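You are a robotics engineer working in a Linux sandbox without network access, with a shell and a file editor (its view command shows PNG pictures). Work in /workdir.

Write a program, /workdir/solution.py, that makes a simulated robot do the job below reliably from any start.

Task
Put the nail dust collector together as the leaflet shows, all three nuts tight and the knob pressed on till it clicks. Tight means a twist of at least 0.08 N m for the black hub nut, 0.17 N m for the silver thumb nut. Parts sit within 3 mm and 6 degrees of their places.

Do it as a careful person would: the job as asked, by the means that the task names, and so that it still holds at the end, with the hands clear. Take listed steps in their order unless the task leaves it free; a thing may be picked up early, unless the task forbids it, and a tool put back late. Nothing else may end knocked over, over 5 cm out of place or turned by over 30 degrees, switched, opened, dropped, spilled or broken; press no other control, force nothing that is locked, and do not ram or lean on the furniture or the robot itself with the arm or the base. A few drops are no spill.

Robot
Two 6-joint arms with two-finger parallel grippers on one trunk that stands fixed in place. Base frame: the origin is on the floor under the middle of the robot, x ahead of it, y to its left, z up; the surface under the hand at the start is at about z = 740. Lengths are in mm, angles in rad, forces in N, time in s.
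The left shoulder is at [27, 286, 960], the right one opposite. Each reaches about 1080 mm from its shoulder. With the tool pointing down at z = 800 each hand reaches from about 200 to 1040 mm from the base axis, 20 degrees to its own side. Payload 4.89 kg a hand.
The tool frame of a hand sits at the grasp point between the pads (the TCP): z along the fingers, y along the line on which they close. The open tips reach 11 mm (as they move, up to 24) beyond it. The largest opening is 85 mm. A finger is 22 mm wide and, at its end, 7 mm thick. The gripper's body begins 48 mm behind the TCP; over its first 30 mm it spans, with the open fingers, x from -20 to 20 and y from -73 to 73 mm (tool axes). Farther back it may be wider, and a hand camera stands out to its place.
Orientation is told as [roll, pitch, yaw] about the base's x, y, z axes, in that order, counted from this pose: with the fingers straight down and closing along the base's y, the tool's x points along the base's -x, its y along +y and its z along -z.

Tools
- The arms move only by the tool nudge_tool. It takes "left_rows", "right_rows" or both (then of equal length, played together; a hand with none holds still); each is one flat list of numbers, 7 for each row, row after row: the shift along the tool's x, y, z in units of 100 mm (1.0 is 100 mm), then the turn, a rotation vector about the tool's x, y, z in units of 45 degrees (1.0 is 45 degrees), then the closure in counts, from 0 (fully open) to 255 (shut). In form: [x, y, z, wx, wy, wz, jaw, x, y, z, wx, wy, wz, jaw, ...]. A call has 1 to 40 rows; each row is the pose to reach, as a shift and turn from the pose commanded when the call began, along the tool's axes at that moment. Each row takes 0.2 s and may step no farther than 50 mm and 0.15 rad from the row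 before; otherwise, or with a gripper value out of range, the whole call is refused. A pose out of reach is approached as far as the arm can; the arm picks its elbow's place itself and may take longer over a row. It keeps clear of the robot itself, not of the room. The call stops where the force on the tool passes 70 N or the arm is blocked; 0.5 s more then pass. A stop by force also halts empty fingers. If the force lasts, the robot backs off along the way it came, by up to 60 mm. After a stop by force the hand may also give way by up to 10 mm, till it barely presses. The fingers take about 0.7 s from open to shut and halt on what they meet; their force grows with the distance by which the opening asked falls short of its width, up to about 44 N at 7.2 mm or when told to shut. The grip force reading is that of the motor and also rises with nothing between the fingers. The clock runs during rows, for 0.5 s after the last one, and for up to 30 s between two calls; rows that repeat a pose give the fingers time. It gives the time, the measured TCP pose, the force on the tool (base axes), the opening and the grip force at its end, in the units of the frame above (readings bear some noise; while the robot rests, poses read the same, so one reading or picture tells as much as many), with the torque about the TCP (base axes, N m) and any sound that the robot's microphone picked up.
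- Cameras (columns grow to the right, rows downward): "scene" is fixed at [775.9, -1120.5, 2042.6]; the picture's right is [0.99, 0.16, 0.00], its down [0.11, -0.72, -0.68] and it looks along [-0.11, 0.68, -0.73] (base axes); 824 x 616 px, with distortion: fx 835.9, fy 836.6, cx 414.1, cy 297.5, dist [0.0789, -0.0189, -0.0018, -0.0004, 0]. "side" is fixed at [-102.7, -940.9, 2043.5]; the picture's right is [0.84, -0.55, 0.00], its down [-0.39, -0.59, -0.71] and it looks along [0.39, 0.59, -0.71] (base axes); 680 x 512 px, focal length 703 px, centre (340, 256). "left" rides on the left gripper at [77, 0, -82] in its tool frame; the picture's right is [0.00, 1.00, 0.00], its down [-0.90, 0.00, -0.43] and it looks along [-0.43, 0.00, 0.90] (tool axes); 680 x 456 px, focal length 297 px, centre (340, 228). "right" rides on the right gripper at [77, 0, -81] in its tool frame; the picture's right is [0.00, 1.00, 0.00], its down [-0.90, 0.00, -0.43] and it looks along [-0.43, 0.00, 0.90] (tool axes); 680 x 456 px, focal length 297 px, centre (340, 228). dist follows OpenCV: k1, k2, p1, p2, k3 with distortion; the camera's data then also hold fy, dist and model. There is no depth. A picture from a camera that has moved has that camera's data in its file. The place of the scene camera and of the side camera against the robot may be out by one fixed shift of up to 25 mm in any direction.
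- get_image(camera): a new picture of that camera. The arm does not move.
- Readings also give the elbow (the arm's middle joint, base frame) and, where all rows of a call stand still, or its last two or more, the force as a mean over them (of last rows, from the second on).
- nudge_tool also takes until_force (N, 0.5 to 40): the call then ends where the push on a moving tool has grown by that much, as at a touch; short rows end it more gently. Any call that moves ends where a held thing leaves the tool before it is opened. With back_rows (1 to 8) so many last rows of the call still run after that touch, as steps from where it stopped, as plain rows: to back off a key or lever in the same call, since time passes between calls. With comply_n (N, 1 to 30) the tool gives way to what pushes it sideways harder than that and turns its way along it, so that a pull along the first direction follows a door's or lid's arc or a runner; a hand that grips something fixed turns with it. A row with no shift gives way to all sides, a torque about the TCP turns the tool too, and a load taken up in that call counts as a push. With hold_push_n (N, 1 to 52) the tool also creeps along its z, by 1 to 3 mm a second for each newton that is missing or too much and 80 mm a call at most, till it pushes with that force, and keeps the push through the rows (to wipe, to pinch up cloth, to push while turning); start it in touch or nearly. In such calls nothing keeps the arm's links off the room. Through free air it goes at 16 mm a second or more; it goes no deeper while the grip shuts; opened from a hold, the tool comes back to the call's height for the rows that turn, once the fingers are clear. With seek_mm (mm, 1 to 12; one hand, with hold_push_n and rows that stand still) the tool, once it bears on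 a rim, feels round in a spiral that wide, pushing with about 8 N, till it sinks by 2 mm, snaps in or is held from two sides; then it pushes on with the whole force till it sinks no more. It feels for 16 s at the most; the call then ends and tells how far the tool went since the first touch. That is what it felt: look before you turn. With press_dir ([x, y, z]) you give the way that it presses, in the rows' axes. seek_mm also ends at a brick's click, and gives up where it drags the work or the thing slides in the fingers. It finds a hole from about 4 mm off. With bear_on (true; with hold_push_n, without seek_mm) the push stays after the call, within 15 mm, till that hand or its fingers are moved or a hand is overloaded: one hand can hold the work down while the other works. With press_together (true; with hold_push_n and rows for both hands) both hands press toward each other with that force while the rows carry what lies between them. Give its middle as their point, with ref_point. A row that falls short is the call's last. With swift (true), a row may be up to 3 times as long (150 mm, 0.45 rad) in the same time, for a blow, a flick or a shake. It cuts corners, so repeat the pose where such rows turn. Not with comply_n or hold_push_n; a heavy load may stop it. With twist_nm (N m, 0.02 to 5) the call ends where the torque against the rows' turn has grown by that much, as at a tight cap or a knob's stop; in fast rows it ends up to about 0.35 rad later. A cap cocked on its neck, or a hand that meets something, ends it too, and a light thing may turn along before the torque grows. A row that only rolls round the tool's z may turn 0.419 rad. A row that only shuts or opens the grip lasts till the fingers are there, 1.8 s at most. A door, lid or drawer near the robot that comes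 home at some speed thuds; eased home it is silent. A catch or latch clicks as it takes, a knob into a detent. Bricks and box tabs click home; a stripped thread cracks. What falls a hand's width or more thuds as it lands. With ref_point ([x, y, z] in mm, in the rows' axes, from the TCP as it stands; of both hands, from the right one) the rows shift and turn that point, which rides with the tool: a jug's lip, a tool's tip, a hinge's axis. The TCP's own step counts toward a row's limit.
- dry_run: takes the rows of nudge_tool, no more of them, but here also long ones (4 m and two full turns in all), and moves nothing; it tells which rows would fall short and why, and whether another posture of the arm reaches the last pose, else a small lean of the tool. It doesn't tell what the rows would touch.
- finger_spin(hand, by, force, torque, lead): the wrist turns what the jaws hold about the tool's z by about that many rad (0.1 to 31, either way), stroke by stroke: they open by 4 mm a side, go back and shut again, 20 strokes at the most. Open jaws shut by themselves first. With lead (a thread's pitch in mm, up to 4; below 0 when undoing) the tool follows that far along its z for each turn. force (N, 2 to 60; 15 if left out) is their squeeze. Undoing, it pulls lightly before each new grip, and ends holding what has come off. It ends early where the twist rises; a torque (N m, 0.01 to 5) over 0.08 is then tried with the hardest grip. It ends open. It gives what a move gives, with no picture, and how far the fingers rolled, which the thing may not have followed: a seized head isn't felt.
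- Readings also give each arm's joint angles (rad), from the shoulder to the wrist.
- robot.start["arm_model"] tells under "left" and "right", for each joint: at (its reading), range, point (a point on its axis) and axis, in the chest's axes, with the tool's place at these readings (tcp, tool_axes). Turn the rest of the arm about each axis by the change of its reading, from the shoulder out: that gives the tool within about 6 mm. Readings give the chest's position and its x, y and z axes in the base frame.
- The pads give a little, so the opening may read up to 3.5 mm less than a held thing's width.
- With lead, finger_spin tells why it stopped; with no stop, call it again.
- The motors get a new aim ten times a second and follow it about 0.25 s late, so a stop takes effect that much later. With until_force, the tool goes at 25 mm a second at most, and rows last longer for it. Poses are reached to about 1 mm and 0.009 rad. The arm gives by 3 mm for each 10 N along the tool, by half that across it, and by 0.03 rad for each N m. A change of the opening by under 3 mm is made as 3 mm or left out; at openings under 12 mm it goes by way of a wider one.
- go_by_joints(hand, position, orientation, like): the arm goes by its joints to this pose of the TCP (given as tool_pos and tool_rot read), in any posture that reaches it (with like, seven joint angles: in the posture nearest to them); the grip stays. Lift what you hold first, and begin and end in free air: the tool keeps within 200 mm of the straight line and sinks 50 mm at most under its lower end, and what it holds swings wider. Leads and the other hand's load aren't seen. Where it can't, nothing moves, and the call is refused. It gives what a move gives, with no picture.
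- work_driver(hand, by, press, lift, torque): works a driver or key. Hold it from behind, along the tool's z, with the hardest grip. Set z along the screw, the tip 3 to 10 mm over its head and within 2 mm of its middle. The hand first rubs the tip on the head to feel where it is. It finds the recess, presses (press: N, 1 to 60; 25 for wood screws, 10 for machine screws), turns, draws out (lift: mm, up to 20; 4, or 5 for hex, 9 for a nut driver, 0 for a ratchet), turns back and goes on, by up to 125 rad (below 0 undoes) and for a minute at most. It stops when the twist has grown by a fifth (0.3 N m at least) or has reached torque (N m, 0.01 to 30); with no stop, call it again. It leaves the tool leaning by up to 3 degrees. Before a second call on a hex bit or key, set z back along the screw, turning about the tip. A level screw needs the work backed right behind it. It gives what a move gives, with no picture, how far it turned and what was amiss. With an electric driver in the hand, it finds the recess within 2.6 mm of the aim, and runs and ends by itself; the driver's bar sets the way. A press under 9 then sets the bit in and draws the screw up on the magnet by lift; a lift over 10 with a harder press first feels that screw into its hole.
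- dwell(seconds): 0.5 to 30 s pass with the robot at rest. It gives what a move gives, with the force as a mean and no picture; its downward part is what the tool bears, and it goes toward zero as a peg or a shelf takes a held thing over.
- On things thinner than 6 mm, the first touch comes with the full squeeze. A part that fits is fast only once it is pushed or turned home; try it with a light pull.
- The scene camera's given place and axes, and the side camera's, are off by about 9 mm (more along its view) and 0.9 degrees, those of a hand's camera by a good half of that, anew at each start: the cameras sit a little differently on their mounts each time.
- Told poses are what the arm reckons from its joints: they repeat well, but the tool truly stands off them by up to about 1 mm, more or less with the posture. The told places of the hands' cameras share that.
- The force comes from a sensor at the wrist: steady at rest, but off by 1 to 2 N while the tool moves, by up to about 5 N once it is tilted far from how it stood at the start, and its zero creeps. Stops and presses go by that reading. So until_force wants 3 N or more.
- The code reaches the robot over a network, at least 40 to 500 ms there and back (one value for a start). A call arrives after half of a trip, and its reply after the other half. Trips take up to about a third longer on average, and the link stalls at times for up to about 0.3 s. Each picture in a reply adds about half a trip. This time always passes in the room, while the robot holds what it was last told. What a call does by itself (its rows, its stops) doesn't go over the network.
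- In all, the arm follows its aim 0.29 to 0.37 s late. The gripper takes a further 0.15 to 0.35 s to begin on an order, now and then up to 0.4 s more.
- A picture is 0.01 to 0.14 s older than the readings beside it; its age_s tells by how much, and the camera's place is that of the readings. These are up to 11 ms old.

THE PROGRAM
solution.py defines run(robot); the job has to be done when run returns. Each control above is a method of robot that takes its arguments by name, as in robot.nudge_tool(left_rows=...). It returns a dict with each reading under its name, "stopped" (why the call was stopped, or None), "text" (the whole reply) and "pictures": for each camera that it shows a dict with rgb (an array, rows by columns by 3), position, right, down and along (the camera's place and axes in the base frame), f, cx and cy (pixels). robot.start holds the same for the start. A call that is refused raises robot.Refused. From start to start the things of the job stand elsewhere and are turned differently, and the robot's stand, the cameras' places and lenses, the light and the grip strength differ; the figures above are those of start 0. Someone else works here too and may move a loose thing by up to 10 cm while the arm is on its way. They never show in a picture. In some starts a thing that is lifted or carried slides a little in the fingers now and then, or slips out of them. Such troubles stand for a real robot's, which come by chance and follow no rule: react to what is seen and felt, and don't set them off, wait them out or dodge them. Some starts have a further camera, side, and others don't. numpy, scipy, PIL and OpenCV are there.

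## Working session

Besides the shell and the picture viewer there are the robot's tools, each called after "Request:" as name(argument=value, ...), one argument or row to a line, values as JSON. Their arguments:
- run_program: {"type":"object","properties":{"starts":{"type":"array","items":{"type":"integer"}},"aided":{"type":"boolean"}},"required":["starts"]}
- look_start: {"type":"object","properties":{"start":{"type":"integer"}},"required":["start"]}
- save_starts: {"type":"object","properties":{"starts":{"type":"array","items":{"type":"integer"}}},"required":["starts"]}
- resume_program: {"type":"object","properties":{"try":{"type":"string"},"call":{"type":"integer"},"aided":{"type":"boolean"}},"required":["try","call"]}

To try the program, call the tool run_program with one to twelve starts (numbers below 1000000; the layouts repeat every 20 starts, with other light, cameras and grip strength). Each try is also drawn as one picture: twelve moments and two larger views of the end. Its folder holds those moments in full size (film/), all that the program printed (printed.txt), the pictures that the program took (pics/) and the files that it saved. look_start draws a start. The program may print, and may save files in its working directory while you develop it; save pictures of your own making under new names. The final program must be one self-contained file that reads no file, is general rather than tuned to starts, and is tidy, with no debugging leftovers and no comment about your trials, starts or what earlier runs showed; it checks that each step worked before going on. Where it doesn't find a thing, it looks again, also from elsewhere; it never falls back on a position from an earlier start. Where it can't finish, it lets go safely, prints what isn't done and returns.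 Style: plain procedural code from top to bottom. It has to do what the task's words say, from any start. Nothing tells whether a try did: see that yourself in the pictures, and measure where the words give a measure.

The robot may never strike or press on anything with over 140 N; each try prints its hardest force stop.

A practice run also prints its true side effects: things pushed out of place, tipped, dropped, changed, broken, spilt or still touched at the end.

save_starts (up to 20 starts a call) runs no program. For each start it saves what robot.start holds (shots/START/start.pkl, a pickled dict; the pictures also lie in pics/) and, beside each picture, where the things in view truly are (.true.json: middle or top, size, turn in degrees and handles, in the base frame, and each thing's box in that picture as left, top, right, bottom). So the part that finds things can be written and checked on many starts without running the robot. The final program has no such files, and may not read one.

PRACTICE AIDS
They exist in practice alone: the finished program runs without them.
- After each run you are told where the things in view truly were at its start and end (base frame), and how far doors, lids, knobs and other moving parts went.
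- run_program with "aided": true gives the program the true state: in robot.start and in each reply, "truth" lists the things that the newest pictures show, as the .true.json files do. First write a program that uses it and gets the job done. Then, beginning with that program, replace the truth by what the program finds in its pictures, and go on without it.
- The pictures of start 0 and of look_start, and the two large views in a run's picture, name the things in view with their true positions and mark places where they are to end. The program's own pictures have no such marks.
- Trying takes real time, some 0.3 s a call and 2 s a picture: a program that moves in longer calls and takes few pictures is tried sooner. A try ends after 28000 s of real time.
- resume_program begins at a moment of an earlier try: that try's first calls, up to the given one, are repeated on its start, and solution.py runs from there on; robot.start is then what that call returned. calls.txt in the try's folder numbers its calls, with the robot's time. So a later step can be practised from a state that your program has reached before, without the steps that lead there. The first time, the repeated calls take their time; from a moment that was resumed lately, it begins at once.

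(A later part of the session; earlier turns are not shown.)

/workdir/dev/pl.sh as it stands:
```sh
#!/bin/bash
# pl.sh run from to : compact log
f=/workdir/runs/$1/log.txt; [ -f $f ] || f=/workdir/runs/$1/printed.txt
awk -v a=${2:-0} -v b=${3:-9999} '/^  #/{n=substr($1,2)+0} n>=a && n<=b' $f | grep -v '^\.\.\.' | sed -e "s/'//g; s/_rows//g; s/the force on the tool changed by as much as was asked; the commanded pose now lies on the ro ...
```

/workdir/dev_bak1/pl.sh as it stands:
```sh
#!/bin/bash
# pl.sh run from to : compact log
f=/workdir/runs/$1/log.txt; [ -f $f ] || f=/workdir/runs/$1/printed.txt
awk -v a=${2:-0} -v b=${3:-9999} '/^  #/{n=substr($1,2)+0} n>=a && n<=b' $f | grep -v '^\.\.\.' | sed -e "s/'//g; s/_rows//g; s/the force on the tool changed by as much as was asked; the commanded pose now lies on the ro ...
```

Request:
run_program(
  starts=[102,105,106,109,112,119,118,108,111,104,107,116],
  aided=true,
)

```text
start 102: the program ran to its end; ended at 915 s after 376 calls; force stops 0; side effects: none; picture: runs/012_start102/film.png
truly, at the start (base frame, mm): collector housing middle [654.0, 105.0, 784.0], turned 163.0 degrees; fan motor middle [595.0, -73.0, 768.0], turned -90.0 degrees; fan wheel middle [700.0, -100.0, 756.0], turned -90.0 degrees; pleated filter middle [788.0, 345.0, 758.0], turned -90.0 degrees; grille middle [632.0, 345.0, 757.0], turned -90.0 degrees; wrist pad middle [783.0, -115.0, 764.0], turned -90.0 degrees; black hub nut middle [612.0, -124.0, 754.0], turned -29.0 degrees; silver thumb nut middle [671.0, -188.0, 755.0], turned 48.0 degrees; silver thumb nut middle [711.0, -303.0, 747.0], turned 159.0 degrees; speed knob middle [582.0, -186.0, 756.0], turned -166.0 degrees; parts board middle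 [680.0, -135.0, 744.0], turned -90.0 degrees; parts board middle [710.0, 345.0, 744.0], turned -90.0 degrees
truly, at the end (base frame, mm): collector housing middle [653.0, 105.0, 784.0], turned 163.0 degrees; fan motor middle [645.0, 79.0, 768.0], turned -108.0 degrees; fan wheel middle [645.0, 78.0, 770.0], turned -141.0 degrees; pleated filter middle [646.0, 79.0, 804.0], turned -17.0 degrees; grille middle [646.0, 79.0, 823.0], turned -17.0 degrees; wrist pad middle [697.0, 165.0, 803.0], turned -17.0 degrees; black hub nut middle [645.0, 79.0, 785.0], turned -28.0 degrees; silver thumb nut middle [720.0, 56.0, 824.0], turned 39.0 degrees; silver thumb nut middle [570.0, 101.0, 824.0], turned 98.0 degrees; speed knob middle [610.0, 191.0, 803.0], turned -93.0 degrees; purple towel middle [718.0, 614.0, 763.0], its own corners [[640.0, 678.0, 743.0], [712.0, 561.0, 742.0], [829.0, 557.0, 743.0], [684.0, 696.0, 751.0]], 25% lying open; parts board middle [710.0, 345.0, 744.0], turned -90.0 degrees
#49 t100 motor: fitted
#74 t148 fan: fitted
#122 t281 hub nut: fitted
#140 t326 filter: it slipped out of the fingers
#174 t420 filter: fitted
#201 t474 grille: fitted
#258 t634 thumb nut: fitted
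#313 t787 thumb nut: fitted
#347 t850 knob: fitted
#375 t909 pad: fitted
#375 t909 The dust collector is put together.
#376 t915 real 3727 cpu 115

start 105: the program ran to its end; ended at 923 s after 417 calls; force stops 0; side effects: none; picture: runs/012_start105/film.png
truly, at the start (base frame, mm): collector housing middle [631.0, 61.0, 784.0], turned -11.0 degrees; fan motor middle [522.0, -117.0, 768.0], turned -90.0 degrees; fan wheel middle [650.0, -150.0, 756.0], turned -90.0 degrees; pleated filter middle [734.0, 302.0, 758.0], turned -91.0 degrees; grille middle [519.0, 325.0, 757.0], turned -39.0 degrees; wrist pad middle [733.0, -165.0, 764.0], turned -90.0 degrees; black hub nut middle [547.0, -304.0, 751.0], turned -5.0 degrees; silver thumb nut middle [605.0, -253.0, 755.0], turned 90.0 degrees; silver thumb nut middle [737.0, -345.0, 747.0], turned -127.0 degrees; speed knob middle [615.0, -298.0, 753.0], turned 77.0 degrees; parts board middle [630.0, -185.0, 744.0], turned -90.0 degrees; parts board middle [656.0, 304.0, 744.0], turned -91.0 degrees; dust collector leaflet middle [916.0, -48.0, 873.0], turned -89.0 degrees
truly, at the end (base frame, mm): collector housing middle [630.0, 61.0, 784.0], turned -11.0 degrees; fan motor middle [635.0, 88.0, 768.0], turned -102.0 degrees; fan wheel middle [635.0, 88.0, 770.0], turned -143.0 degrees; pleated filter middle [635.0, 88.0, 804.0], turned -11.0 degrees; grille middle [635.0, 88.0, 823.0], turned -11.0 degrees; wrist pad middle [594.0, -3.0, 803.0], turned -10.0 degrees; black hub nut middle [635.0, 88.0, 785.0], turned -80.0 degrees; silver thumb nut middle [712.0, 73.0, 824.0], turned 96.0 degrees; silver thumb nut middle [558.0, 103.0, 824.0], turned -140.0 degrees; speed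 knob middle [682.0, -20.0, 803.0], turned -115.0 degrees; purple towel middle [668.0, 564.0, 763.0], its own corners [[590.0, 628.0, 743.0], [662.0, 511.0, 742.0], [779.0, 507.0, 743.0], [633.0, 646.0, 751.0]], 25% lying open; parts board middle [656.0, 304.0, 744.0], turned -91.0 degrees; parts board middle [630.0, -185.0, 744.0], turned -90.0 degrees
#49 t96 motor: fitted
#58 t118 fan: the fingers shut to 0.0 mm
#90 t171 fan: fitted
#164 t356 hub nut: fitted
#192 t413 filter: fitted
#219 t466 grille: fitted
#276 t612 thumb nut: fitted
#333 t761 thumb nut: fitted
#389 t867 knob: fitted
#416 t918 pad: fitted
#416 t918 The dust collector is put together.
#417 t923 real 3710 cpu 51

start 106: the program ran to its end; ended at 826 s after 363 calls; force stops 0; side effects: none; picture: runs/012_start106/film.png
truly, at the start (base frame, mm): collector housing middle [694.0, -40.0, 784.0], turned -85.0 degrees; fan motor middle [645.0, -223.0, 768.0], turned -90.0 degrees; fan wheel middle [732.0, -247.0, 756.0], turned -177.0 degrees; pleated filter middle [827.0, 205.0, 758.0], turned -88.0 degrees; grille middle [648.0, 168.0, 757.0], turned 178.0 degrees; wrist pad middle [835.0, -224.0, 764.0], turned -86.0 degrees; black hub nut middle [620.0, -306.0, 754.0], turned -135.0 degrees; silver thumb nut middle [705.0, -353.0, 755.0], turned 90.0 degrees; silver thumb nut middle [778.0, -357.0, 755.0], turned 57.0 degrees; speed knob middle [645.0, -353.0, 756.0], turned 90.0 degrees; parts board middle [730.0, -285.0, 744.0], turned -90.0 degrees; parts board middle [749.0, 203.0, 744.0], turned -88.0 degrees
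truly, at the end (base frame, mm): collector housing middle [694.0, -41.0, 784.0], turned -85.0 degrees; fan motor middle [721.0, -38.0, 768.0], turned -86.0 degrees; fan wheel middle [721.0, -38.0, 770.0], turned -116.0 degrees; pleated filter middle [722.0, -39.0, 804.0], turned -85.0 degrees; grille middle [722.0, -38.0, 823.0], turned 95.0 degrees; wrist pad middle [621.0, -23.0, 803.0], turned -85.0 degrees; black hub nut middle [721.0, -38.0, 785.0], turned -137.0 degrees; silver thumb nut middle [714.0, 39.0, 824.0], turned 30.0 degrees; silver thumb nut middle [728.0, -116.0, 824.0], turned 45.0 degrees; speed knob middle [631.0, -113.0, 803.0], turned 97.0 degrees; purple towel middle [768.0, 464.0, 763.0], its own corners [[690.0, 528.0, 743.0], [762.0, 411.0, 742.0], [879.0, 407.0, 743.0], [734.0, 546.0, 751.0]], 25% lying open; parts board middle [730.0, -285.0, 744.0], turned -90.0 degrees; parts board middle [749.0, 203.0, 744.0], turned -88.0 degrees
#49 t98 motor: fitted
#74 t146 fan: fitted
#123 t280 hub nut: fitted
#151 t340 filter: fitted
#178 t393 grille: fitted
#232 t540 thumb nut: fitted
#301 t709 thumb nut: fitted
#335 t769 knob: fitted
#362 t821 pad: fitted
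#362 t821 The dust collector is put together.
#363 t826 real 3578 cpu 42

start 109: the program ran to its end; ended at 849 s after 386 calls; force stops 1, the hardest at 70 N; side effects: none; picture: runs/012_start109/film.png
truly, at the start (base frame, mm): collector housing middle [684.0, -1.0, 784.0], turned 101.0 degrees; fan motor middle [611.0, -170.0, 768.0], turned -96.0 degrees; fan wheel middle [700.0, -200.0, 756.0], turned -90.0 degrees; pleated filter middle [786.0, 257.0, 758.0], turned -91.0 degrees; grille middle [598.0, 293.0, 757.0], turned -115.0 degrees; wrist pad middle [783.0, -215.0, 764.0], turned -90.0 degrees; black hub nut middle [595.0, -240.0, 754.0], turned 90.0 degrees; silver thumb nut middle [681.0, -291.0, 755.0], turned 96.0 degrees; silver thumb nut middle [782.0, -316.0, 755.0], turned -149.0 degrees; speed knob middle [602.0, -324.0, 756.0], turned 76.0 degrees; parts board middle [708.0, 259.0, 744.0], turned -91.0 degrees; purple towel middle [718.0, 514.0, 763.0], its own corners [[640.0, 578.0, 743.0], [712.0, 461.0, 742.0], [829.0, 457.0, 743.0], [683.0, 596.0, 751.0]], 25% lying open; parts board middle [680.0, -235.0, 744.0], turned -90.0 degrees; dust collector leaflet middle [987.0, 20.0, 873.0], turned -88.0 degrees
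truly, at the end (base frame, mm): collector housing middle [684.0, 1.0, 784.0], turned 101.0 degrees; fan motor middle [657.0, -4.0, 768.0], turned -80.0 degrees; fan wheel middle [658.0, -4.0, 770.0], turned -8.0 degrees; pleated filter middle [658.0, -4.0, 804.0], turned -79.0 degrees; grille middle [657.0, -4.0, 823.0], turned -79.0 degrees; wrist pad middle [758.0, -9.0, 803.0], turned 101.0 degrees; black hub nut middle [657.0, -4.0, 785.0], turned 94.0 degrees; silver thumb nut middle [671.0, -81.0, 824.0], turned 83.0 degrees; silver thumb nut middle [643.0, 73.0, 824.0], turned -161.0 degrees; speed knob middle [740.0, 79.0, 803.0], turned 87.0 degrees; purple towel middle [718.0, 514.0, 763.0], its own corners [[640.0, 578.0, 743.0], [712.0, 461.0, 742.0], [829.0, 457.0, 743.0], [683.0, 596.0, 751.0]], 25% lying open; parts board middle [680.0, -235.0, 744.0], turned -90.0 degrees; parts board middle [708.0, 259.0, 744.0], turned -91.0 degrees
#49 t94 motor: fitted
#74 t143 fan: fitted
#117 t228 hub nut: stopped in row 14 (right hand): the force on the tool passed its limit at 70 N (the readings are from after the stop); the commanded pose is now the measured one
#157 t329 hub nut: fitted
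#185 t389 filter: fitted
#212 t442 grille: fitted
#264 t576 thumb nut: fitted
#320 t724 thumb nut: fitted
#356 t787 knob: fitted
#385 t844 pad: fitted
#385 t844 The dust collector is put together.
#386 t849 real 3511 cpu 44

start 112: the program ran to its end; ended at 870 s after 393 calls; force stops 0; side effects: none; picture: runs/012_start112/film.png
truly, at the start (base frame, mm): collector housing middle [691.0, 55.0, 784.0], turned 107.0 degrees; fan motor middle [645.0, -123.0, 768.0], turned -90.0 degrees; fan wheel middle [750.0, -150.0, 756.0], turned -90.0 degrees; pleated filter middle [861.0, 381.0, 758.0], turned 177.0 degrees; grille middle [672.0, 341.0, 757.0], turned 89.0 degrees; wrist pad middle [833.0, -165.0, 764.0], turned -90.0 degrees; black hub nut middle [648.0, -208.0, 754.0], turned 166.0 degrees; silver thumb nut middle [703.0, -229.0, 755.0], turned 90.0 degrees; silver thumb nut middle [778.0, -337.0, 747.0], turned -80.0 degrees; speed knob middle [645.0, -253.0, 756.0], turned 90.0 degrees; parts board middle [730.0, -185.0, 744.0], turned -90.0 degrees; parts board middle [756.0, 323.0, 744.0], turned -89.0 degrees
truly, at the end (base frame, mm): collector housing middle [690.0, 55.0, 784.0], turned 107.0 degrees; fan motor middle [664.0, 47.0, 768.0], turned -75.0 degrees; fan wheel middle [665.0, 47.0, 770.0], turned -21.0 degrees; pleated filter middle [665.0, 47.0, 804.0], turned 107.0 degrees; grille middle [665.0, 47.0, 823.0], turned 107.0 degrees; wrist pad middle [765.0, 51.0, 803.0], turned -73.0 degrees; black hub nut middle [664.0, 47.0, 785.0], turned 133.0 degrees; silver thumb nut middle [686.0, -28.0, 824.0], turned 76.0 degrees; silver thumb nut middle [642.0, 122.0, 824.0], turned -87.0 degrees; speed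 knob middle [738.0, 138.0, 803.0], turned 106.0 degrees; purple towel middle [768.0, 564.0, 763.0], its own corners [[690.0, 628.0, 743.0], [762.0, 511.0, 742.0], [879.0, 507.0, 743.0], [734.0, 646.0, 751.0]], 25% lying open; parts board middle [756.0, 323.0, 744.0], turned -89.0 degrees
#49 t94 motor: fitted
#74 t143 fan: fitted
#126 t275 hub nut: fitted
#154 t337 filter: fitted
#170 t372 grille: it slipped out of the fingers
#188 t407 grille: it slipped out of the fingers
#218 t462 grille: fitted
#272 t606 thumb nut: fitted
#328 t747 thumb nut: fitted
#364 t810 knob: fitted
#392 t865 pad: fitted
#392 t865 The dust collector is put together.
#393 t870 real 3544 cpu 47

start 119: the program ran to its end; ended at 831 s after 363 calls; force stops 0; side effects: none; picture: runs/012_start119/film.png
truly, at the start (base frame, mm): collector housing middle [627.0, -5.0, 784.0], turned 99.0 degrees; fan motor middle [595.0, -173.0, 768.0], turned -90.0 degrees; fan wheel middle [700.0, -200.0, 756.0], turned -90.0 degrees; pleated filter middle [776.0, 245.0, 758.0], turned -91.0 degrees; grille middle [616.0, 279.0, 757.0], turned 97.0 degrees; wrist pad middle [783.0, -215.0, 764.0], turned -90.0 degrees; black hub nut middle [595.0, -240.0, 754.0], turned 90.0 degrees; silver thumb nut middle [655.0, -303.0, 755.0], turned 90.0 degrees; silver thumb nut middle [762.0, -325.0, 755.0], turned 109.0 degrees; speed knob middle [574.0, -349.0, 753.0], turned 169.0 degrees; parts board middle [698.0, 246.0, 744.0], turned -91.0 degrees; parts board middle [680.0, -235.0, 744.0], turned -90.0 degrees
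truly, at the end (base frame, mm): collector housing middle [626.0, -6.0, 784.0], turned 99.0 degrees; fan motor middle [599.0, -10.0, 768.0], turned -82.0 degrees; fan wheel middle [599.0, -10.0, 770.0], turned -138.0 degrees; pleated filter middle [600.0, -10.0, 804.0], turned -82.0 degrees; grille middle [599.0, -11.0, 823.0], turned 99.0 degrees; wrist pad middle [700.0, -20.0, 803.0], turned 99.0 degrees; black hub nut middle [599.0, -10.0, 785.0], turned 93.0 degrees; silver thumb nut middle [587.0, 67.0, 824.0], turned 81.0 degrees; silver thumb nut middle [611.0, -87.0, 824.0], turned 98.0 degrees; speed knob middle [685.0, 70.0, 803.0], turned 106.0 degrees; purple towel middle [718.0, 514.0, 763.0], its own corners [[640.0, 578.0, 743.0], [712.0, 461.0, 742.0], [829.0, 457.0, 743.0], [684.0, 596.0, 751.0]], 25% lying open; parts board middle [680.0, -235.0, 744.0], turned -90.0 degrees; parts board middle [698.0, 246.0, 744.0], turned -91.0 degrees
#49 t96 motor: fitted
#74 t144 fan: fitted
#124 t273 hub nut: fitted
#152 t333 filter: fitted
#181 t389 grille: fitted
#231 t527 thumb nut: fitted
#278 t661 thumb nut: fitted
#292 t696 knob: the fingers shut to 0.0 mm
#333 t768 knob: fitted
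#362 t826 pad: fitted
#362 t826 The dust collector is put together.
#363 t831 real 3477 cpu 44

start 118: the program ran to its end; ended at 818 s after 373 calls; force stops 0; side effects: none; picture: runs/012_start118/film.png
truly, at the start (base frame, mm): collector housing middle [734.0, -2.0, 784.0], turned -81.0 degrees; fan motor middle [645.0, -173.0, 768.0], turned -90.0 degrees; fan wheel middle [750.0, -200.0, 756.0], turned -90.0 degrees; pleated filter middle [830.0, 293.0, 758.0], turned -91.0 degrees; grille middle [627.0, 300.0, 757.0], turned -78.0 degrees; wrist pad middle [833.0, -215.0, 764.0], turned -90.0 degrees; black hub nut middle [615.0, -286.0, 754.0], turned 128.0 degrees; silver thumb nut middle [722.0, -325.0, 755.0], turned 68.0 degrees; silver thumb nut middle [743.0, -384.0, 747.0], turned -129.0 degrees; speed knob middle [626.0, -350.0, 753.0], turned 118.0 degrees; parts board middle [730.0, -235.0, 744.0], turned -90.0 degrees; parts board middle [752.0, 294.0, 744.0], turned -91.0 degrees
truly, at the end (base frame, mm): collector housing middle [734.0, -1.0, 784.0], turned -81.0 degrees; fan motor middle [760.0, 3.0, 768.0], turned -82.0 degrees; fan wheel middle [761.0, 3.0, 770.0], turned -93.0 degrees; pleated filter middle [761.0, 4.0, 804.0], turned -81.0 degrees; grille middle [761.0, 3.0, 823.0], turned -81.0 degrees; wrist pad middle [660.0, 11.0, 803.0], turned -81.0 degrees; black hub nut middle [760.0, 3.0, 785.0], turned 135.0 degrees; silver thumb nut middle [748.0, 80.0, 824.0], turned 8.0 degrees; silver thumb nut middle [773.0, -74.0, 824.0], turned 163.0 degrees; speed knob middle [675.0, -77.0, 803.0], turned -145.0 degrees; purple towel middle [768.0, 514.0, 763.0], its own corners [[690.0, 578.0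, 743.0], [762.0, 461.0, 742.0], [879.0, 457.0, 743.0], [734.0, 596.0, 751.0]], 25% lying open; parts board middle [752.0, 294.0, 744.0], turned -91.0 degrees; parts board middle [730.0, -235.0, 744.0], turned -90.0 degrees
#49 t92 motor: fitted
#74 t138 fan: fitted
#125 t266 hub nut: fitted
#153 t326 filter: fitted
#180 t378 grille: fitted
#230 t516 thumb nut: fitted
#287 t654 thumb nut: fitted
#344 t761 knob: fitted
#372 t813 pad: fitted
#372 t813 The dust collector is put together.
#373 t818 real 3359 cpu 44

start 108: the program ran to its end; ended at 872 s after 423 calls; force stops 0; side effects: none; picture: runs/012_start108/film.png
truly, at the start (base frame, mm): collector housing middle [645.0, 61.0, 784.0], turned 177.0 degrees; fan motor middle [653.0, -179.0, 768.0], turned 175.0 degrees; fan wheel middle [751.0, -158.0, 756.0], turned -89.0 degrees; pleated filter middle [841.0, 314.0, 758.0], turned 83.0 degrees; grille middle [621.0, 319.0, 757.0], turned -81.0 degrees; wrist pad middle [874.0, -153.0, 763.0], turned -63.0 degrees; black hub nut middle [634.0, -307.0, 750.0], turned -156.0 degrees; silver thumb nut middle [707.0, -262.0, 755.0], turned 91.0 degrees; silver thumb nut middle [840.0, -273.0, 755.0], turned 137.0 degrees; speed knob middle [618.0, -243.0, 756.0], turned -118.0 degrees; parts board middle [731.0, -193.0, 744.0], turned -89.0 degrees; parts board middle [760.0, 295.0, 744.0], turned -90.0 degrees
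truly, at the end (base frame, mm): collector housing middle [645.0, 61.0, 784.0], turned 177.0 degrees; fan motor middle [643.0, 34.0, 768.0], turned 176.0 degrees; fan wheel middle [643.0, 34.0, 770.0], turned -150.0 degrees; pleated filter middle [643.0, 34.0, 804.0], turned 177.0 degrees; grille middle [644.0, 34.0, 823.0], turned -3.0 degrees; wrist pad middle [673.0, 130.0, 803.0], turned -3.0 degrees; black hub nut middle [643.0, 34.0, 785.0], turned 134.0 degrees; silver thumb nut middle [565.0, 38.0, 824.0], turned 77.0 degrees; silver thumb nut middle [721.0, 30.0, 824.0], turned 126.0 degrees; speed knob middle [582.0, 134.0, 803.0], turned -31.0 degrees; purple towel middle [768.0, 564.0, 763.0], its own corners [[690.0, 628.0, 743.0], [762.0, 511.0, 742.0], [879.0, 507.0, 743.0], [733.0, 646.0, 751.0]], 25% lying open; parts board middle [760.0, 295.0, 744.0], turned -90.0 degrees
#77 t113 motor: fitted
#102 t156 fan: fitted
#174 t334 hub nut: fitted
#202 t391 filter: fitted
#229 t440 grille: fitted
#280 t568 thumb nut: fitted
#335 t704 thumb nut: fitted
#369 t759 knob: fitted
#422 t866 pad: fitted
#422 t866 The dust collector is put together.
#423 t872 real 3532 cpu 48

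start 111: the program ran to its end; ended at 932 s after 365 calls; force stops 0; side effects: none; picture: runs/012_start111/film.png
truly, at the start (base frame, mm): collector housing middle [599.0, 38.0, 784.0], turned -94.0 degrees; fan motor middle [545.0, -123.0, 768.0], turned -90.0 degrees; fan wheel middle [650.0, -150.0, 756.0], turned -90.0 degrees; pleated filter middle [729.0, 277.0, 758.0], turned -89.0 degrees; grille middle [517.0, 298.0, 757.0], turned 88.0 degrees; wrist pad middle [733.0, -165.0, 764.0], turned -90.0 degrees; black hub nut middle [614.0, -303.0, 751.0], turned -6.0 degrees; silver thumb nut middle [600.0, -243.0, 755.0], turned 44.0 degrees; silver thumb nut middle [693.0, -272.0, 755.0], turned 43.0 degrees; speed knob middle [536.0, -186.0, 756.0], turned -91.0 degrees; parts board middle [651.0, 276.0, 744.0], turned -89.0 degrees; parts board middle [630.0, -185.0, 744.0], turned -90.0 degrees; dust collector leaflet middle [936.0, 64.0, 873.0], turned -90.0 degrees; purple towel middle [668.0, 564.0, 763.0], its own corners [[590.0, 628.0, 743.0], [662.0, 511.0, 742.0], [779.0, 507.0, 743.0], [633.0, 646.0, 751.0]], 25% lying open
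truly, at the end (base frame, mm): collector housing middle [599.0, 39.0, 784.0], turned -94.0 degrees; fan motor middle [626.0, 37.0, 768.0], turned -95.0 degrees; fan wheel middle [626.0, 37.0, 770.0], turned -155.0 degrees; pleated filter middle [627.0, 37.0, 804.0], turned -93.0 degrees; grille middle [627.0, 37.0, 823.0], turned 86.0 degrees; wrist pad middle [530.0, 68.0, 803.0], turned 86.0 degrees; black hub nut middle [626.0, 37.0, 785.0], turned -98.0 degrees; silver thumb nut middle [631.0, 115.0, 824.0], turned 34.0 degrees; silver thumb nut middle [621.0, -41.0, 824.0], turned 30.0 degrees; speed knob middle [525.0, -22.0, 803.0], turned -95.0 degrees; purple towel middle [668.0, 564.0, 763.0], its own corners [[590.0, 628.0, 743.0], [662.0, 511.0, 742.0], [779.0, 507.0, 743.0], [633.0, 646.0, 751.0]], 25% lying open; parts board middle [651.0, 276.0, 744.0], turned -89.0 degrees; parts board middle [630.0, -185.0, 744.0], turned -90.0 degrees
#49 t108 motor: fitted
#74 t163 fan: fitted
#147 t370 hub nut: fitted
#175 t437 filter: fitted
#202 t498 grille: fitted
#252 t647 thumb nut: fitted
#301 t794 thumb nut: fitted
#336 t863 knob: fitted
#364 t927 pad: fitted
#364 t927 The dust collector is put together.
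#365 t932 real 3844 cpu 44

start 104: the program ran to its end; ended at 880 s after 406 calls; force stops 0; side effects: none; picture: runs/012_start104/film.png
truly, at the start (base frame, mm): collector housing middle [699.0, 156.0, 784.0], turned -101.0 degrees; fan motor middle [617.0, -80.0, 768.0], turned -58.0 degrees; fan wheel middle [750.0, -50.0, 756.0], turned -90.0 degrees; pleated filter middle [838.0, 395.0, 758.0], turned -90.0 degrees; grille middle [632.0, 408.0, 757.0], turned -134.0 degrees; wrist pad middle [871.0, -75.0, 763.0], turned -113.0 degrees; black hub nut middle [625.0, -151.0, 754.0], turned -158.0 degrees; silver thumb nut middle [722.0, -170.0, 755.0], turned -43.0 degrees; silver thumb nut middle [799.0, -168.0, 755.0], turned 11.0 degrees; speed knob middle [633.0, -205.0, 748.0], turned 66.0 degrees; parts board middle [730.0, -85.0, 744.0], turned -90.0 degrees; parts board middle [760.0, 395.0, 744.0], turned -90.0 degrees
truly, at the end (base frame, mm): collector housing middle [698.0, 155.0, 784.0], turned -101.0 degrees; fan motor middle [725.0, 150.0, 768.0], turned -103.0 degrees; fan wheel middle [725.0, 150.0, 770.0], turned -153.0 degrees; pleated filter middle [725.0, 149.0, 804.0], turned -102.0 degrees; grille middle [725.0, 149.0, 823.0], turned -101.0 degrees; wrist pad middle [633.0, 192.0, 803.0], turned -101.0 degrees; black hub nut middle [725.0, 150.0, 785.0], turned -165.0 degrees; silver thumb nut middle [710.0, 73.0, 824.0], turned -55.0 degrees; silver thumb nut middle [740.0, 226.0, 824.0], turned 1.0 degrees; speed knob middle [617.0, 104.0, 803.0], turned -34.0 degrees; parts board middle [760.0, 395.0, 744.0], turned -90.0 degrees; purple towel middle [768.0, 664.0, 763.0], its own corners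 [[690.0, 728.0, 743.0], [762.0, 611.0, 742.0], [879.0, 607.0, 743.0], [734.0, 746.0, 751.0]], 25% lying open
#49 t91 motor: fitted
#74 t136 fan: fitted
#124 t263 hub nut: fitted
#152 t320 filter: fitted
#179 t372 grille: fitted
#240 t523 thumb nut: fitted
#316 t705 thumb nut: fitted
#352 t767 knob: fitted
#405 t875 pad: fitted
#405 t875 The dust collector is put together.
#406 t880 real 3696 cpu 48

start 107: the program ran to its end; ended at 1054 s after 475 calls; force stops 0; side effects: none; picture: runs/012_start107/film.png
truly, at the start (base frame, mm): collector housing middle [737.0, 171.0, 784.0], turned -86.0 degrees; fan motor middle [577.0, -53.0, 768.0], turned -57.0 degrees; fan wheel middle [692.0, -49.0, 756.0], turned -79.0 degrees; pleated filter middle [777.0, 404.0, 758.0], turned -87.0 degrees; grille middle [569.0, 432.0, 757.0], turned 165.0 degrees; wrist pad middle [803.0, -164.0, 764.0], turned 82.0 degrees; black hub nut middle [597.0, -108.0, 754.0], turned 101.0 degrees; silver thumb nut middle [668.0, -158.0, 755.0], turned 101.0 degrees; silver thumb nut middle [741.0, -169.0, 755.0], turned 112.0 degrees; speed knob middle [574.0, -203.0, 756.0], turned 104.0 degrees; parts board middle [679.0, -86.0, 744.0], turned -79.0 degrees; parts board middle [699.0, 400.0, 744.0], turned -87.0 degrees
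truly, at the end (base frame, mm): collector housing middle [737.0, 171.0, 784.0], turned -86.0 degrees; fan motor middle [764.0, 173.0, 768.0], turned -88.0 degrees; fan wheel middle [764.0, 173.0, 770.0], turned -13.0 degrees; pleated filter middle [764.0, 173.0, 804.0], turned -86.0 degrees; grille middle [764.0, 173.0, 823.0], turned 94.0 degrees; wrist pad middle [664.0, 191.0, 803.0], turned -86.0 degrees; black hub nut middle [764.0, 173.0, 785.0], turned 102.0 degrees; silver thumb nut middle [769.0, 95.0, 824.0], turned 92.0 degrees; silver thumb nut middle [758.0, 251.0, 824.0], turned 131.0 degrees; speed knob middle [671.0, 101.0, 803.0], turned 108.0 degrees; parts board middle [699.0, 400.0, 744.0], turned -87.0 degrees; purple towel middle [718.0, 664.0, 763.0], its own corners [[640.0, 728.0, 743.0], [712.0, 611.0, 742.0], [829.0, 607.0, 743.0], [684.0, 746.0, 751.0]], 25% lying open
#50 t101 motor: fitted
#62 t125 fan: it slipped out of the fingers
#90 t174 fan: fitted
#144 t308 hub nut: fitted
#171 t362 filter: fitted
#188 t399 grille: it slipped out of the fingers
#222 t463 grille: fitted
#276 t604 thumb nut: fitted
#308 t675 thumb nut: it slipped out of the fingers
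#408 t924 thumb nut: fitted
#446 t990 knob: fitted
#474 t1048 pad: fitted
#474 t1048 The dust collector is put together.
#475 t1054 real 4011 cpu 66

start 116: the program ran to its end; ended at 804 s after 355 calls; force stops 0; side effects: none; picture: runs/012_start116/film.png
truly, at the start (base frame, mm): collector housing middle [648.0, 151.0, 784.0], turned 81.0 degrees; fan motor middle [545.0, -23.0, 768.0], turned -90.0 degrees; fan wheel middle [650.0, -50.0, 756.0], turned -90.0 degrees; pleated filter middle [738.0, 395.0, 758.0], turned -90.0 degrees; grille middle [516.0, 447.0, 757.0], turned -89.0 degrees; wrist pad middle [754.0, -90.0, 764.0], turned 70.0 degrees; black hub nut middle [545.0, -90.0, 754.0], turned 90.0 degrees; silver thumb nut middle [618.0, -137.0, 755.0], turned -85.0 degrees; silver thumb nut middle [691.0, -206.0, 747.0], turned 167.0 degrees; speed knob middle [623.0, -186.0, 756.0], turned -64.0 degrees; parts board middle [630.0, -85.0, 744.0], turned -90.0 degrees; parts board middle [660.0, 395.0, 744.0], turned -90.0 degrees
truly, at the end (base frame, mm): collector housing middle [648.0, 151.0, 784.0], turned 80.0 degrees; fan motor middle [622.0, 156.0, 768.0], turned -101.0 degrees; fan wheel middle [622.0, 156.0, 770.0], turned -176.0 degrees; pleated filter middle [622.0, 156.0, 804.0], turned -99.0 degrees; grille middle [622.0, 156.0, 823.0], turned -99.0 degrees; wrist pad middle [713.0, 116.0, 803.0], turned 81.0 degrees; black hub nut middle [622.0, 156.0, 785.0], turned 95.0 degrees; silver thumb nut middle [635.0, 233.0, 824.0], turned -99.0 degrees; silver thumb nut middle [609.0, 79.0, 824.0], turned 71.0 degrees; speed knob middle [728.0, 205.0, 803.0], turned -74.0 degrees; parts board middle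 [660.0, 395.0, 744.0], turned -90.0 degrees; purple towel middle [668.0, 664.0, 763.0], its own corners [[590.0, 728.0, 743.0], [662.0, 611.0, 742.0], [779.0, 607.0, 743.0], [634.0, 746.0, 751.0]], 25% lying open
#49 t96 motor: fitted
#74 t143 fan: fitted
#125 t274 hub nut: fitted
#153 t332 filter: fitted
#180 t386 grille: fitted
#241 t539 thumb nut: fitted
#290 t673 thumb nut: fitted
#324 t739 knob: fitted
#354 t798 pad: fitted
#354 t798 The dust collector is put together.
#355 t804 real 3355 cpu 39
```

```bash
cd /workdir; grep -c OK /tmp/t18.out; grep BAD /tmp/t18.out; bash dev/pl.sh 012_start109 90 160 210
```

```text
39
BAD 17 thumb nut [ 714. -218.  755.] 0 => [ 670. -189.  755.] tilt 6 merit 0.80 rest 1.00 6s
BAD 19 thumb nut [579.  82. 830.] 90 => [587. -62. 763.] tilt 127 merit 0.57 rest 1.00 15s
 #90 look right TRUE [658.0,-4.0,808.0] yaw 90.0 tilt 0
slid [-0. 0. 0.] [658.56 -3.96 801.54] yaw 0.2 tilt 1.1 0.38
housing [656.97 -5.3 740.9] yaw 100.9 tilt 0.0 0.94
 #91 t176.6 r 3r p[657.8 -4.1 821.1] y0 e[0. 0.2 0.4] F[-0.4,0.2,0.9] Mz0.01 g22.1/41.6
 #92 t178.2 r 5r until_force=5 p[658. -4.1 816.2] y0 e[0.2 0.2 9.] F[-0.2,-0.2,2.2] Mz0.01 g22.1/41.6 stopped in row 5 : TOUCH
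try 0.0 0.0 left 3.5 of 5 [0.96 -1.45 47.5] yaw -100.6 tilt 0.2 5.00
 #93 look right TRUE [658.0,-4.0,794.0] yaw 90.0 tilt 0
slid [-0. 0. 0.] [658.47 -4.08 787.55] yaw 0.2 tilt 1.1 0.34
 #94 t180.1 r 3r until_force=10 p[657.9 -4.2 816.1] y0 e[0.1 0.1 8.9] F[0.3,0.0,1.3] Mz0.0 g22.1/42.0 stopped in row 3 : TOUCH
try 0.0 0.0 left 3.4 of 5 [0.89 -1.27 47.4] yaw -100.6 tilt 0.1 10.00
 #95 look right TRUE [658.0,-4.0,794.0] yaw 90.0 tilt 0
slid [-0. -0. 0.] [658.37 -4.18 787.45] yaw 0.2 tilt 1.1 0.35
 #96 t182.1 r 3r until_force=15 p[657.8 -4.3 816.] y0 e[0. -0. 8.8] F[-0.3,-0.1,2.1] Mz0.0 g22.1/41.9 stopped in row 3 : TOUCH
try 0.0 0.0 left 3.3 of 5 [0.81 -1.16 47.3] yaw -100.6 tilt 0.1 15.00
 #97 look right TRUE [658.0,-5.0,794.0] yaw 90.0 tilt 0
slid [-0. -0. 0.] [658.36 -4.28 787.34] yaw 0.2 tilt 1.1 0.35
 #98 t183.7 r 2r p[658.7 -4. 820.4] y0 e[0. 0.3 -0.3] F[-0.1,0.4,0.4] Mz-0.02 g22.1/42.0
 #99 t185.3 r 5r until_force=5 p[658.8 -4.2 817.] y0 e[0.1 0.1 9.8] F[-0.1,0.2,1.1] Mz0.0 g22.1/41.3 stopped in row 4 : TOUCH
try 0.9 0.0 left 4.3 of 5 [0.72 -2.16 48.3] yaw -100.6 tilt 0.1 5.00
 #100 look right TRUE [659.0,-4.0,795.0] yaw 90.0 tilt 0
slid [-0. 0. 0.] [659.35 -3.75 788.33] yaw 0.2 tilt 1.1 0.34
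 #101 t186.9 r 2r p[658.4 -3.2 820.9] y0 e[0.2 0.3 0.2] F[-0.3,0.1,0.2] Mz-0.02 g22.1/41.8
 #102 t188.4 r 5r until_force=5 p[658.6 -3.4 817.1] y0 e[0.4 0.1 9.9] F[-0.3,-0.4,1.1] Mz0.0 g22.1/41.6 stopped in row 4 : TOUCH
try 0.5 0.8 left 4.4 of 5 [1.53 -2.17 48.4] yaw -100.6 tilt 0.2 5.00
 #103 look right TRUE [659.0,-3.0,795.0] yaw 90.0 tilt 0
slid [-0. 0. 0.] [658.85 -3.43 788.63] yaw 0.2 tilt 1.1 0.35
 #104 t190.1 r 2r p[657.7 -3.3 821.1] y0 e[0.4 0.2 0.4] F[0.4,-0.2,0.1] Mz-0.01 g22.1/41.8
 #105 t191.6 r 5r until_force=5 p[657.4 -3.7 816.5] y0 e[0.1 -0.2 9.3] F[-0.5,-0.5,1.0] Mz0.0 g22.1/41.5 stopped in row 4 : TOUCH
try -0.4 0.8 left 3.8 of 5 [1.46 -0.93 47.8] yaw -100.6 tilt 0.2 5.00
 #106 look right TRUE [658.0,-4.0,795.0] yaw 90.0 tilt 0
slid [-0. 0. 0.] [658.26 -3.24 788.14] yaw 0.2 tilt 1.1 0.34
 #107 t193.3 r 2r p[656.6 -4.7 820.9] y0 e[-0.3 -0.4 0.2] F[0.0,0.6,0.1] Mz-0.02 g22.1/42.1
 #108 t195.1 r 5r until_force=5 p[656.7 -5.2 812.9] y0 e[-0.2 -0.9 5.7] F[-0.4,-0.2,1.2] Mz0.01 g22.1/42.1 stopped in row 5 : TOUCH
try -0.9 0.0 left 0.2 of 5 [0.12 0.04 44.2] yaw -100.6 tilt 0.2 5.00
 #109 t196.5 r 1r p[656.7 -5.1 812.9] y0 e[-0.2 -0.8 0.] F[-0.1,0.3,0.5] Mz0.01 g30.9/0.1
 #110 t197.6 r 1r p[657.9 -4.6 812.7] y0 e[-0. -0.3 0.2] F[0.0,-0.1,0.7] Mz0.0 g30.9/0.0
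 #111 t201.2 r 9r p[657.5 -4.8 812.3] y126 e[-0.4 -0.5 -0.2] F[-1.2,-0.4,0.4] Mz0.01 g21.6/19.9
 #112 t204.3 r 11r twist_nm=0.1 p[657.9 -4.3 812.3] y-126 e[-0. -0. -0.2] F[-2.1,-0.8,0.4] Mz0.0 g21.6/19.8
turns 0.70 [657.91 -4.35 812.26] yaw -126.2 tilt 179.6 0.00
 #113 t209.3 r 14r p[657.6 -4.6 811.8] y126 e[-0.3 -0.3 -0.] F[0.0,-0.2,0.4] Mz0.0 g21.6/20.3
 #114 t213.1 r 11r twist_nm=0.1 p[657.5 -4.4 811.5] y-126 e[-0.4 -0.1 -0.3] F[-1.5,-0.3,0.7] Mz-0.02 g21.6/19.2
turns 1.40 [657.51 -4.45 811.46] yaw -126.3 tilt 179.8 0.00
 #115 t217.9 r 14r p[657.5 -4.5 810.8] y126 e[-0.4 -0.2 -0.3] F[0.0,-0.1,0.0] Mz0.0 g22.1/19.9
 #116 t222.2 r 11r twist_nm=0.1 p[657.6 -4.5 811.] y-126 e[-0.3 -0.2 -0.1] F[-2.6,0.0,0.3] Mz0.01 g22.1/20.3
turns 2.10 [657.61 -4.55 810.96] yaw -126.0 tilt 179.8 0.00
 #117 t227.5 r 14r p[657.8 -4.3 809.7] y126 e[-0.1 -0. -0.7] F[0.0,0.3,0.1] Mz0.0 g21.6/19.4 stops so far: 1,the hardest at 70 N stopped in row 14 : the force on the tool passed its limit at 70 N (the readings 
PRINT hub nut: stopped in row 14 : the force on the tool passed its limit at 70 N (the readings are from after the stop); the commanded pose is now the measured one
 #118 t228.9 r 1r p[657.9 -4.4 810.4] y126 e[0.1 -0.1 0.7] F[-0.2,0.1,0.3] Mz0.0 g30.4/0.0 stops so far: 1,the hardest at 70 N
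 #119 t230.2 r 2r p[657.7 -4.4 830.3] y126 e[-0.1 -0.1 0.6] F[0.5,0.2,-0.4] Mz-0.02 g30.4/0.0 stops so far: 1,the hardest at 70 N
 #120 t231.5 r 2r p[657.2 -4.7 869.1] y126 e[-0.6 -0.4 1.] F[0.3,0.4,-0.4] Mz-0.01 g30.4/0.1 stops so far: 1,the hardest at 70 N
 #121 t236.1 r 19r p[613.4 -5.3 901.] y-0 e[-0. -1. 0.9] F[0.2,0.4,0.7] Mz-0.02 g85.3/0.0 stops so far: 1,the hardest at 70 N
 #122 look right TRUE [658.0,-4.0,789.0] yaw 45.0 tilt 0
 #123 t239.5 r 9r p[657.9 -3.5 855.7] y-57 e[-0. 0.8 -0.4] F[-0.6,0.1,0.7] Mz0.01 g85.3/0.0 stops so far: 1,the hardest at 70 N
 #124 look right TRUE [658.0,-4.0,789.0] yaw 45.0 tilt 0
 #125 t243.9 r 16r p[658.1 -4.1 855.9] y58 e[0.2 0.2 -0.2] F[-0.3,-0.1,0.4] Mz0.0 g85.3/0.0 stops so far: 1,the hardest at 70 N
 #126 look right TRUE [658.0,-4.0,789.0] yaw 45.0 tilt 0
first fit [656.49 -3.59 783.28] yaw 100.9 tilt 2.6 0.83
three views [656.49 -3.71 783.27] yaw 179.5 tilt 2.7 0.84
 #127 t247.4 r 4r p[649.1 -21.9 862.7] y69 e[-0.5 0.1 0.6] F[-0.2,-0.3,1.0] Mz-0.02 g85.3/0.0 stops so far: 1,the hardest at 70 N
 #128 look right TRUE [658.0,-4.0,789.0] yaw 45.0 tilt 0
 #129 t252.6 r 19r p[649.7 15.1 862.2] y-69 e[0.1 0.2 0.1] F[-0.7,1.0,0.0] Mz0.0 g85.3/0.0 stops so far: 1,the hardest at 70 N
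 #130 look right TRUE [658.0,-4.0,789.0] yaw 45.0 tilt 0
five views [656.58 -3.51 782.72] yaw 134.6 tilt 2.6 0.80
level [656.98 -3.49 783.34] yaw 134.6 tilt 0.0 0.82
 #131 t258.4 r 11r p[657.7 -4. 867.7] y-0 e[-0.2 0.3 -0.4] F[-0.5,0.3,0.1] Mz0.01 g31.9/0.0 stops so far: 1,the hardest at 70 N
 #132 t261.6 r 12r until_force=5 p[658. -4.4 811.3] y-0 e[0.1 -0.1 -0.5] F[-0.1,0.2,0.8] Mz0.0 g31.9/0.0 stops so far: 1,the hardest at 70 N
 #133 t262.7 r 1r p[658. -4.4 811.6] y-0 e[0.1 -0.1 -0.2] F[-0.1,0.0,0.7] Mz0.01 g31.9/0.1 stops so far: 1,the hardest at 70 N
 #134 t263.7 r 1r p[658. -4.2 812.8] y-0 e[0.1 0.1 0.3] F[-0.2,-0.1,0.4] Mz0.01 g31.9/0.1 stops so far: 1,the hardest at 70 N
 #135 t267.4 r 9r p[658. -4.3 812.7] y126 e[0.1 -0. 0.2] F[-0.6,0.1,0.0] Mz0.0 g21.6/19.9 stops so far: 1,the hardest at 70 N
 #136 t270.5 r 11r twist_nm=0.1 p[657.5 -4.2 812.8] y-126 e[-0.4 0.1 0.3] F[-0.6,2.7,0.3] Mz0.01 g21.6/19.9 stops so far: 1,the hardest at 70 N
turns 0.70 [657.51 -4.25 812.76] yaw -126.0 tilt 179.7 0.00
 #137 t275.4 r 14r p[658.1 -4.4 811.7] y126 e[0.2 -0.1 -0.1] F[-0.2,0.5,0.4] Mz-0.01 g22.1/19.9 stops so far: 1,the hardest at 70 N
 #138 t279.2 r 11r twist_nm=0.1 p[657.7 -4.2 811.5] y-126 e[-0.2 0.1 -0.3] F[-2.4,0.2,0.0] Mz0.01 g22.1/20.1 stops so far: 1,the hardest at 70 N
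turns 1.40 [657.71 -4.25 811.46] yaw -126.1 tilt 179.5 0.00
 #139 t284.3 r 14r p[658. -4.7 810.9] y126 e[0.1 -0.4 -0.2] F[-0.3,0.3,0.5] Mz0.0 g21.2/20.6 stops so far: 1,the hardest at 70 N
 #140 t287.8 r 11r twist_nm=0.1 p[657.6 -4.4 810.7] y-126 e[-0.3 -0.1 -0.4] F[-2.8,2.5,0.5] Mz0.02 g21.2/20.3 stops so far: 1,the hardest at 70 N
turns 2.10 [657.61 -4.45 810.66] yaw -126.2 tilt 179.7 0.00
 #141 t292.7 r 14r p[657.8 -4.9 810.3] y126 e[-0.1 -0.6 -0.1] F[-0.1,0.2,0.6] Mz-0.01 g22.1/20.2 stops so far: 1,the hardest at 70 N
 #142 t295.9 r 11r twist_nm=0.1 p[657.6 -4.2 810.4] y-126 e[-0.3 0.1 -0.] F[-2.9,1.0,0.3] Mz0.02 g22.1/20.7 stops so far: 1,the hardest at 70 N
turns 2.80 [657.61 -4.25 810.36] yaw -126.2 tilt 179.4 0.00
 #143 t301.4 r 14r p[658.1 -4.4 809.3] y126 e[0.2 -0.1 -0.4] F[-0.4,0.2,0.4] Mz0.0 g21.6/19.7 stops so far: 1,the hardest at 70 N
 #144 t305.4 r 11r twist_nm=0.1 p[657.4 -4.3 809.3] y-126 e[-0.5 -0. -0.4] F[-1.5,2.0,0.0] Mz0.0 g21.6/20.0 stops so far: 1,the hardest at 70 N
turns 3.50 [657.41 -4.35 809.26] yaw -126.3 tilt 179.7 0.00
 #145 t310.2 r 14r p[657.8 -4.7 808.9] y126 e[-0.1 -0.4 -0.1] F[-0.2,0.3,0.4] Mz0.0 g21.6/20.3 stops so far: 1,the hardest at 70 N
 #146 t312.4 r 11r twist_nm=0.1 p[657.9 -4.3 809.3] y-4 e[-0. -0. 0.3] F[0.7,0.2,0.0] Mz-0.09 g21.2/19.9 stops so far: 1,the hardest at 70 N stopped in row 8 : the torque grew by the amount asked; the commanded
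turns 3.86 [657.91 -4.35 809.26] yaw -3.8 tilt 179.8 1.00
 #147 t314.9 r 6r p[657.8 -4.1 809.1] y58 e[-0.1 0.2 -0.2] F[0.1,0.0,0.6] Mz-0.01 g30.9/0.0 stops so far: 1,the hardest at 70 N
 #148 t316.6 r 1r p[657.6 -3.9 809.1] y58 e[-0.3 0.4 -0.2] F[-0.4,0.6,0.6] Mz0.0 g21.6/42.2 stops so far: 1,the hardest at 70 N
 #149 t317.6 r 1r p[657.4 -3.6 809.2] y55 e[-0.5 0.7 -0.1] F[-1.2,2.5,0.5] Mz0.12 g21.6/41.7 stops so far: 1,the hardest at 70 N
 #150 t318.7 r 1r p[657.4 -3.7 809.2] y52 e[-0.5 0.6 -0.1] F[-0.5,1.1,0.7] Mz0.14 g21.6/42.2 stops so far: 1,the hardest at 70 N
tighten 1 steps [657.41 -3.75 809.16] yaw 51.7 tilt 179.8 0.15
 #151 t320.1 r 1r p[657.4 -3.7 809.2] y52 e[-0.5 0.6 -0.1] F[-0.2,0.6,0.6] Mz-0.01 g31.5/0.1 stops so far: 1,the hardest at 70 N
 #152 t321.3 r 2r p[657.3 -3.7 828.8] y52 e[-0.6 0.6 -0.5] F[-0.1,0.3,0.0] Mz-0.02 g31.5/0.0 stops so far: 1,the hardest at 70 N
 #153 t322.6 r 2r p[657.6 -3.8 868.3] y52 e[-0.3 0.5 0.2] F[-0.2,0.5,0.6] Mz-0.01 g31.5/0.1 stops so far: 1,the hardest at 70 N
 #154 t324.4 r 2r p[657.4 -3.7 856.3] y58 e[-0.5 0.6 0.2] F[-0.1,0.0,0.5] Mz0.01 g85.3/0.0 stops so far: 1,the hardest at 70 N
 #155 look right TRUE [658.0,-4.0,785.0] yaw 94.0 tilt 0
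 #156 t328.9 r 16r p[658.4 -4.3 856.1] y-57 e[0.5 -0. -0.] F[-0.2,0.3,0.5] Mz0.0 g85.3/0.1 stops so far: 1,the hardest at 70 N
 #157 look right TRUE [658.0,-4.0,785.0] yaw 94.0 tilt 0
housing [656.84 -3.41 740.73] yaw 100.5 tilt 0.0 0.97
confirm [-0.45 -0.19 39.47] yaw -0.0 tilt 0.6 0.78
PRINT hub nut: fitted
STEP filter 157
guess [786.99 261.54 746.87] yaw 88.7 tilt 0.0 0.90
guess [787.6 257.34 747.4] yaw 89.1 tilt 0.0 0.58
 #158 t334.5 r 16r p[451.6 -480.4 949.9] y-0 e[1.6 -0.4 -0.2] F[0.6,0.2,0.6] Mz0.0 g85.3/0.0 stops so far: 1,the hardest at 70 N
 #159 t337.5 l 10r p[742. 261.1 900.4] y0 e[-0.4 -0.5 0.3] F[0.4,0.8,-0.4] Mz-0.02 g85.3/0.0 stops so far: 1,the hardest at 70 N
 #160 look left TRUE [786.0,257.0,758.0] yaw -91.0 tilt 0
sighting [785.6 257.55 748.87] yaw 89.0 tilt 0.0 0.79
```

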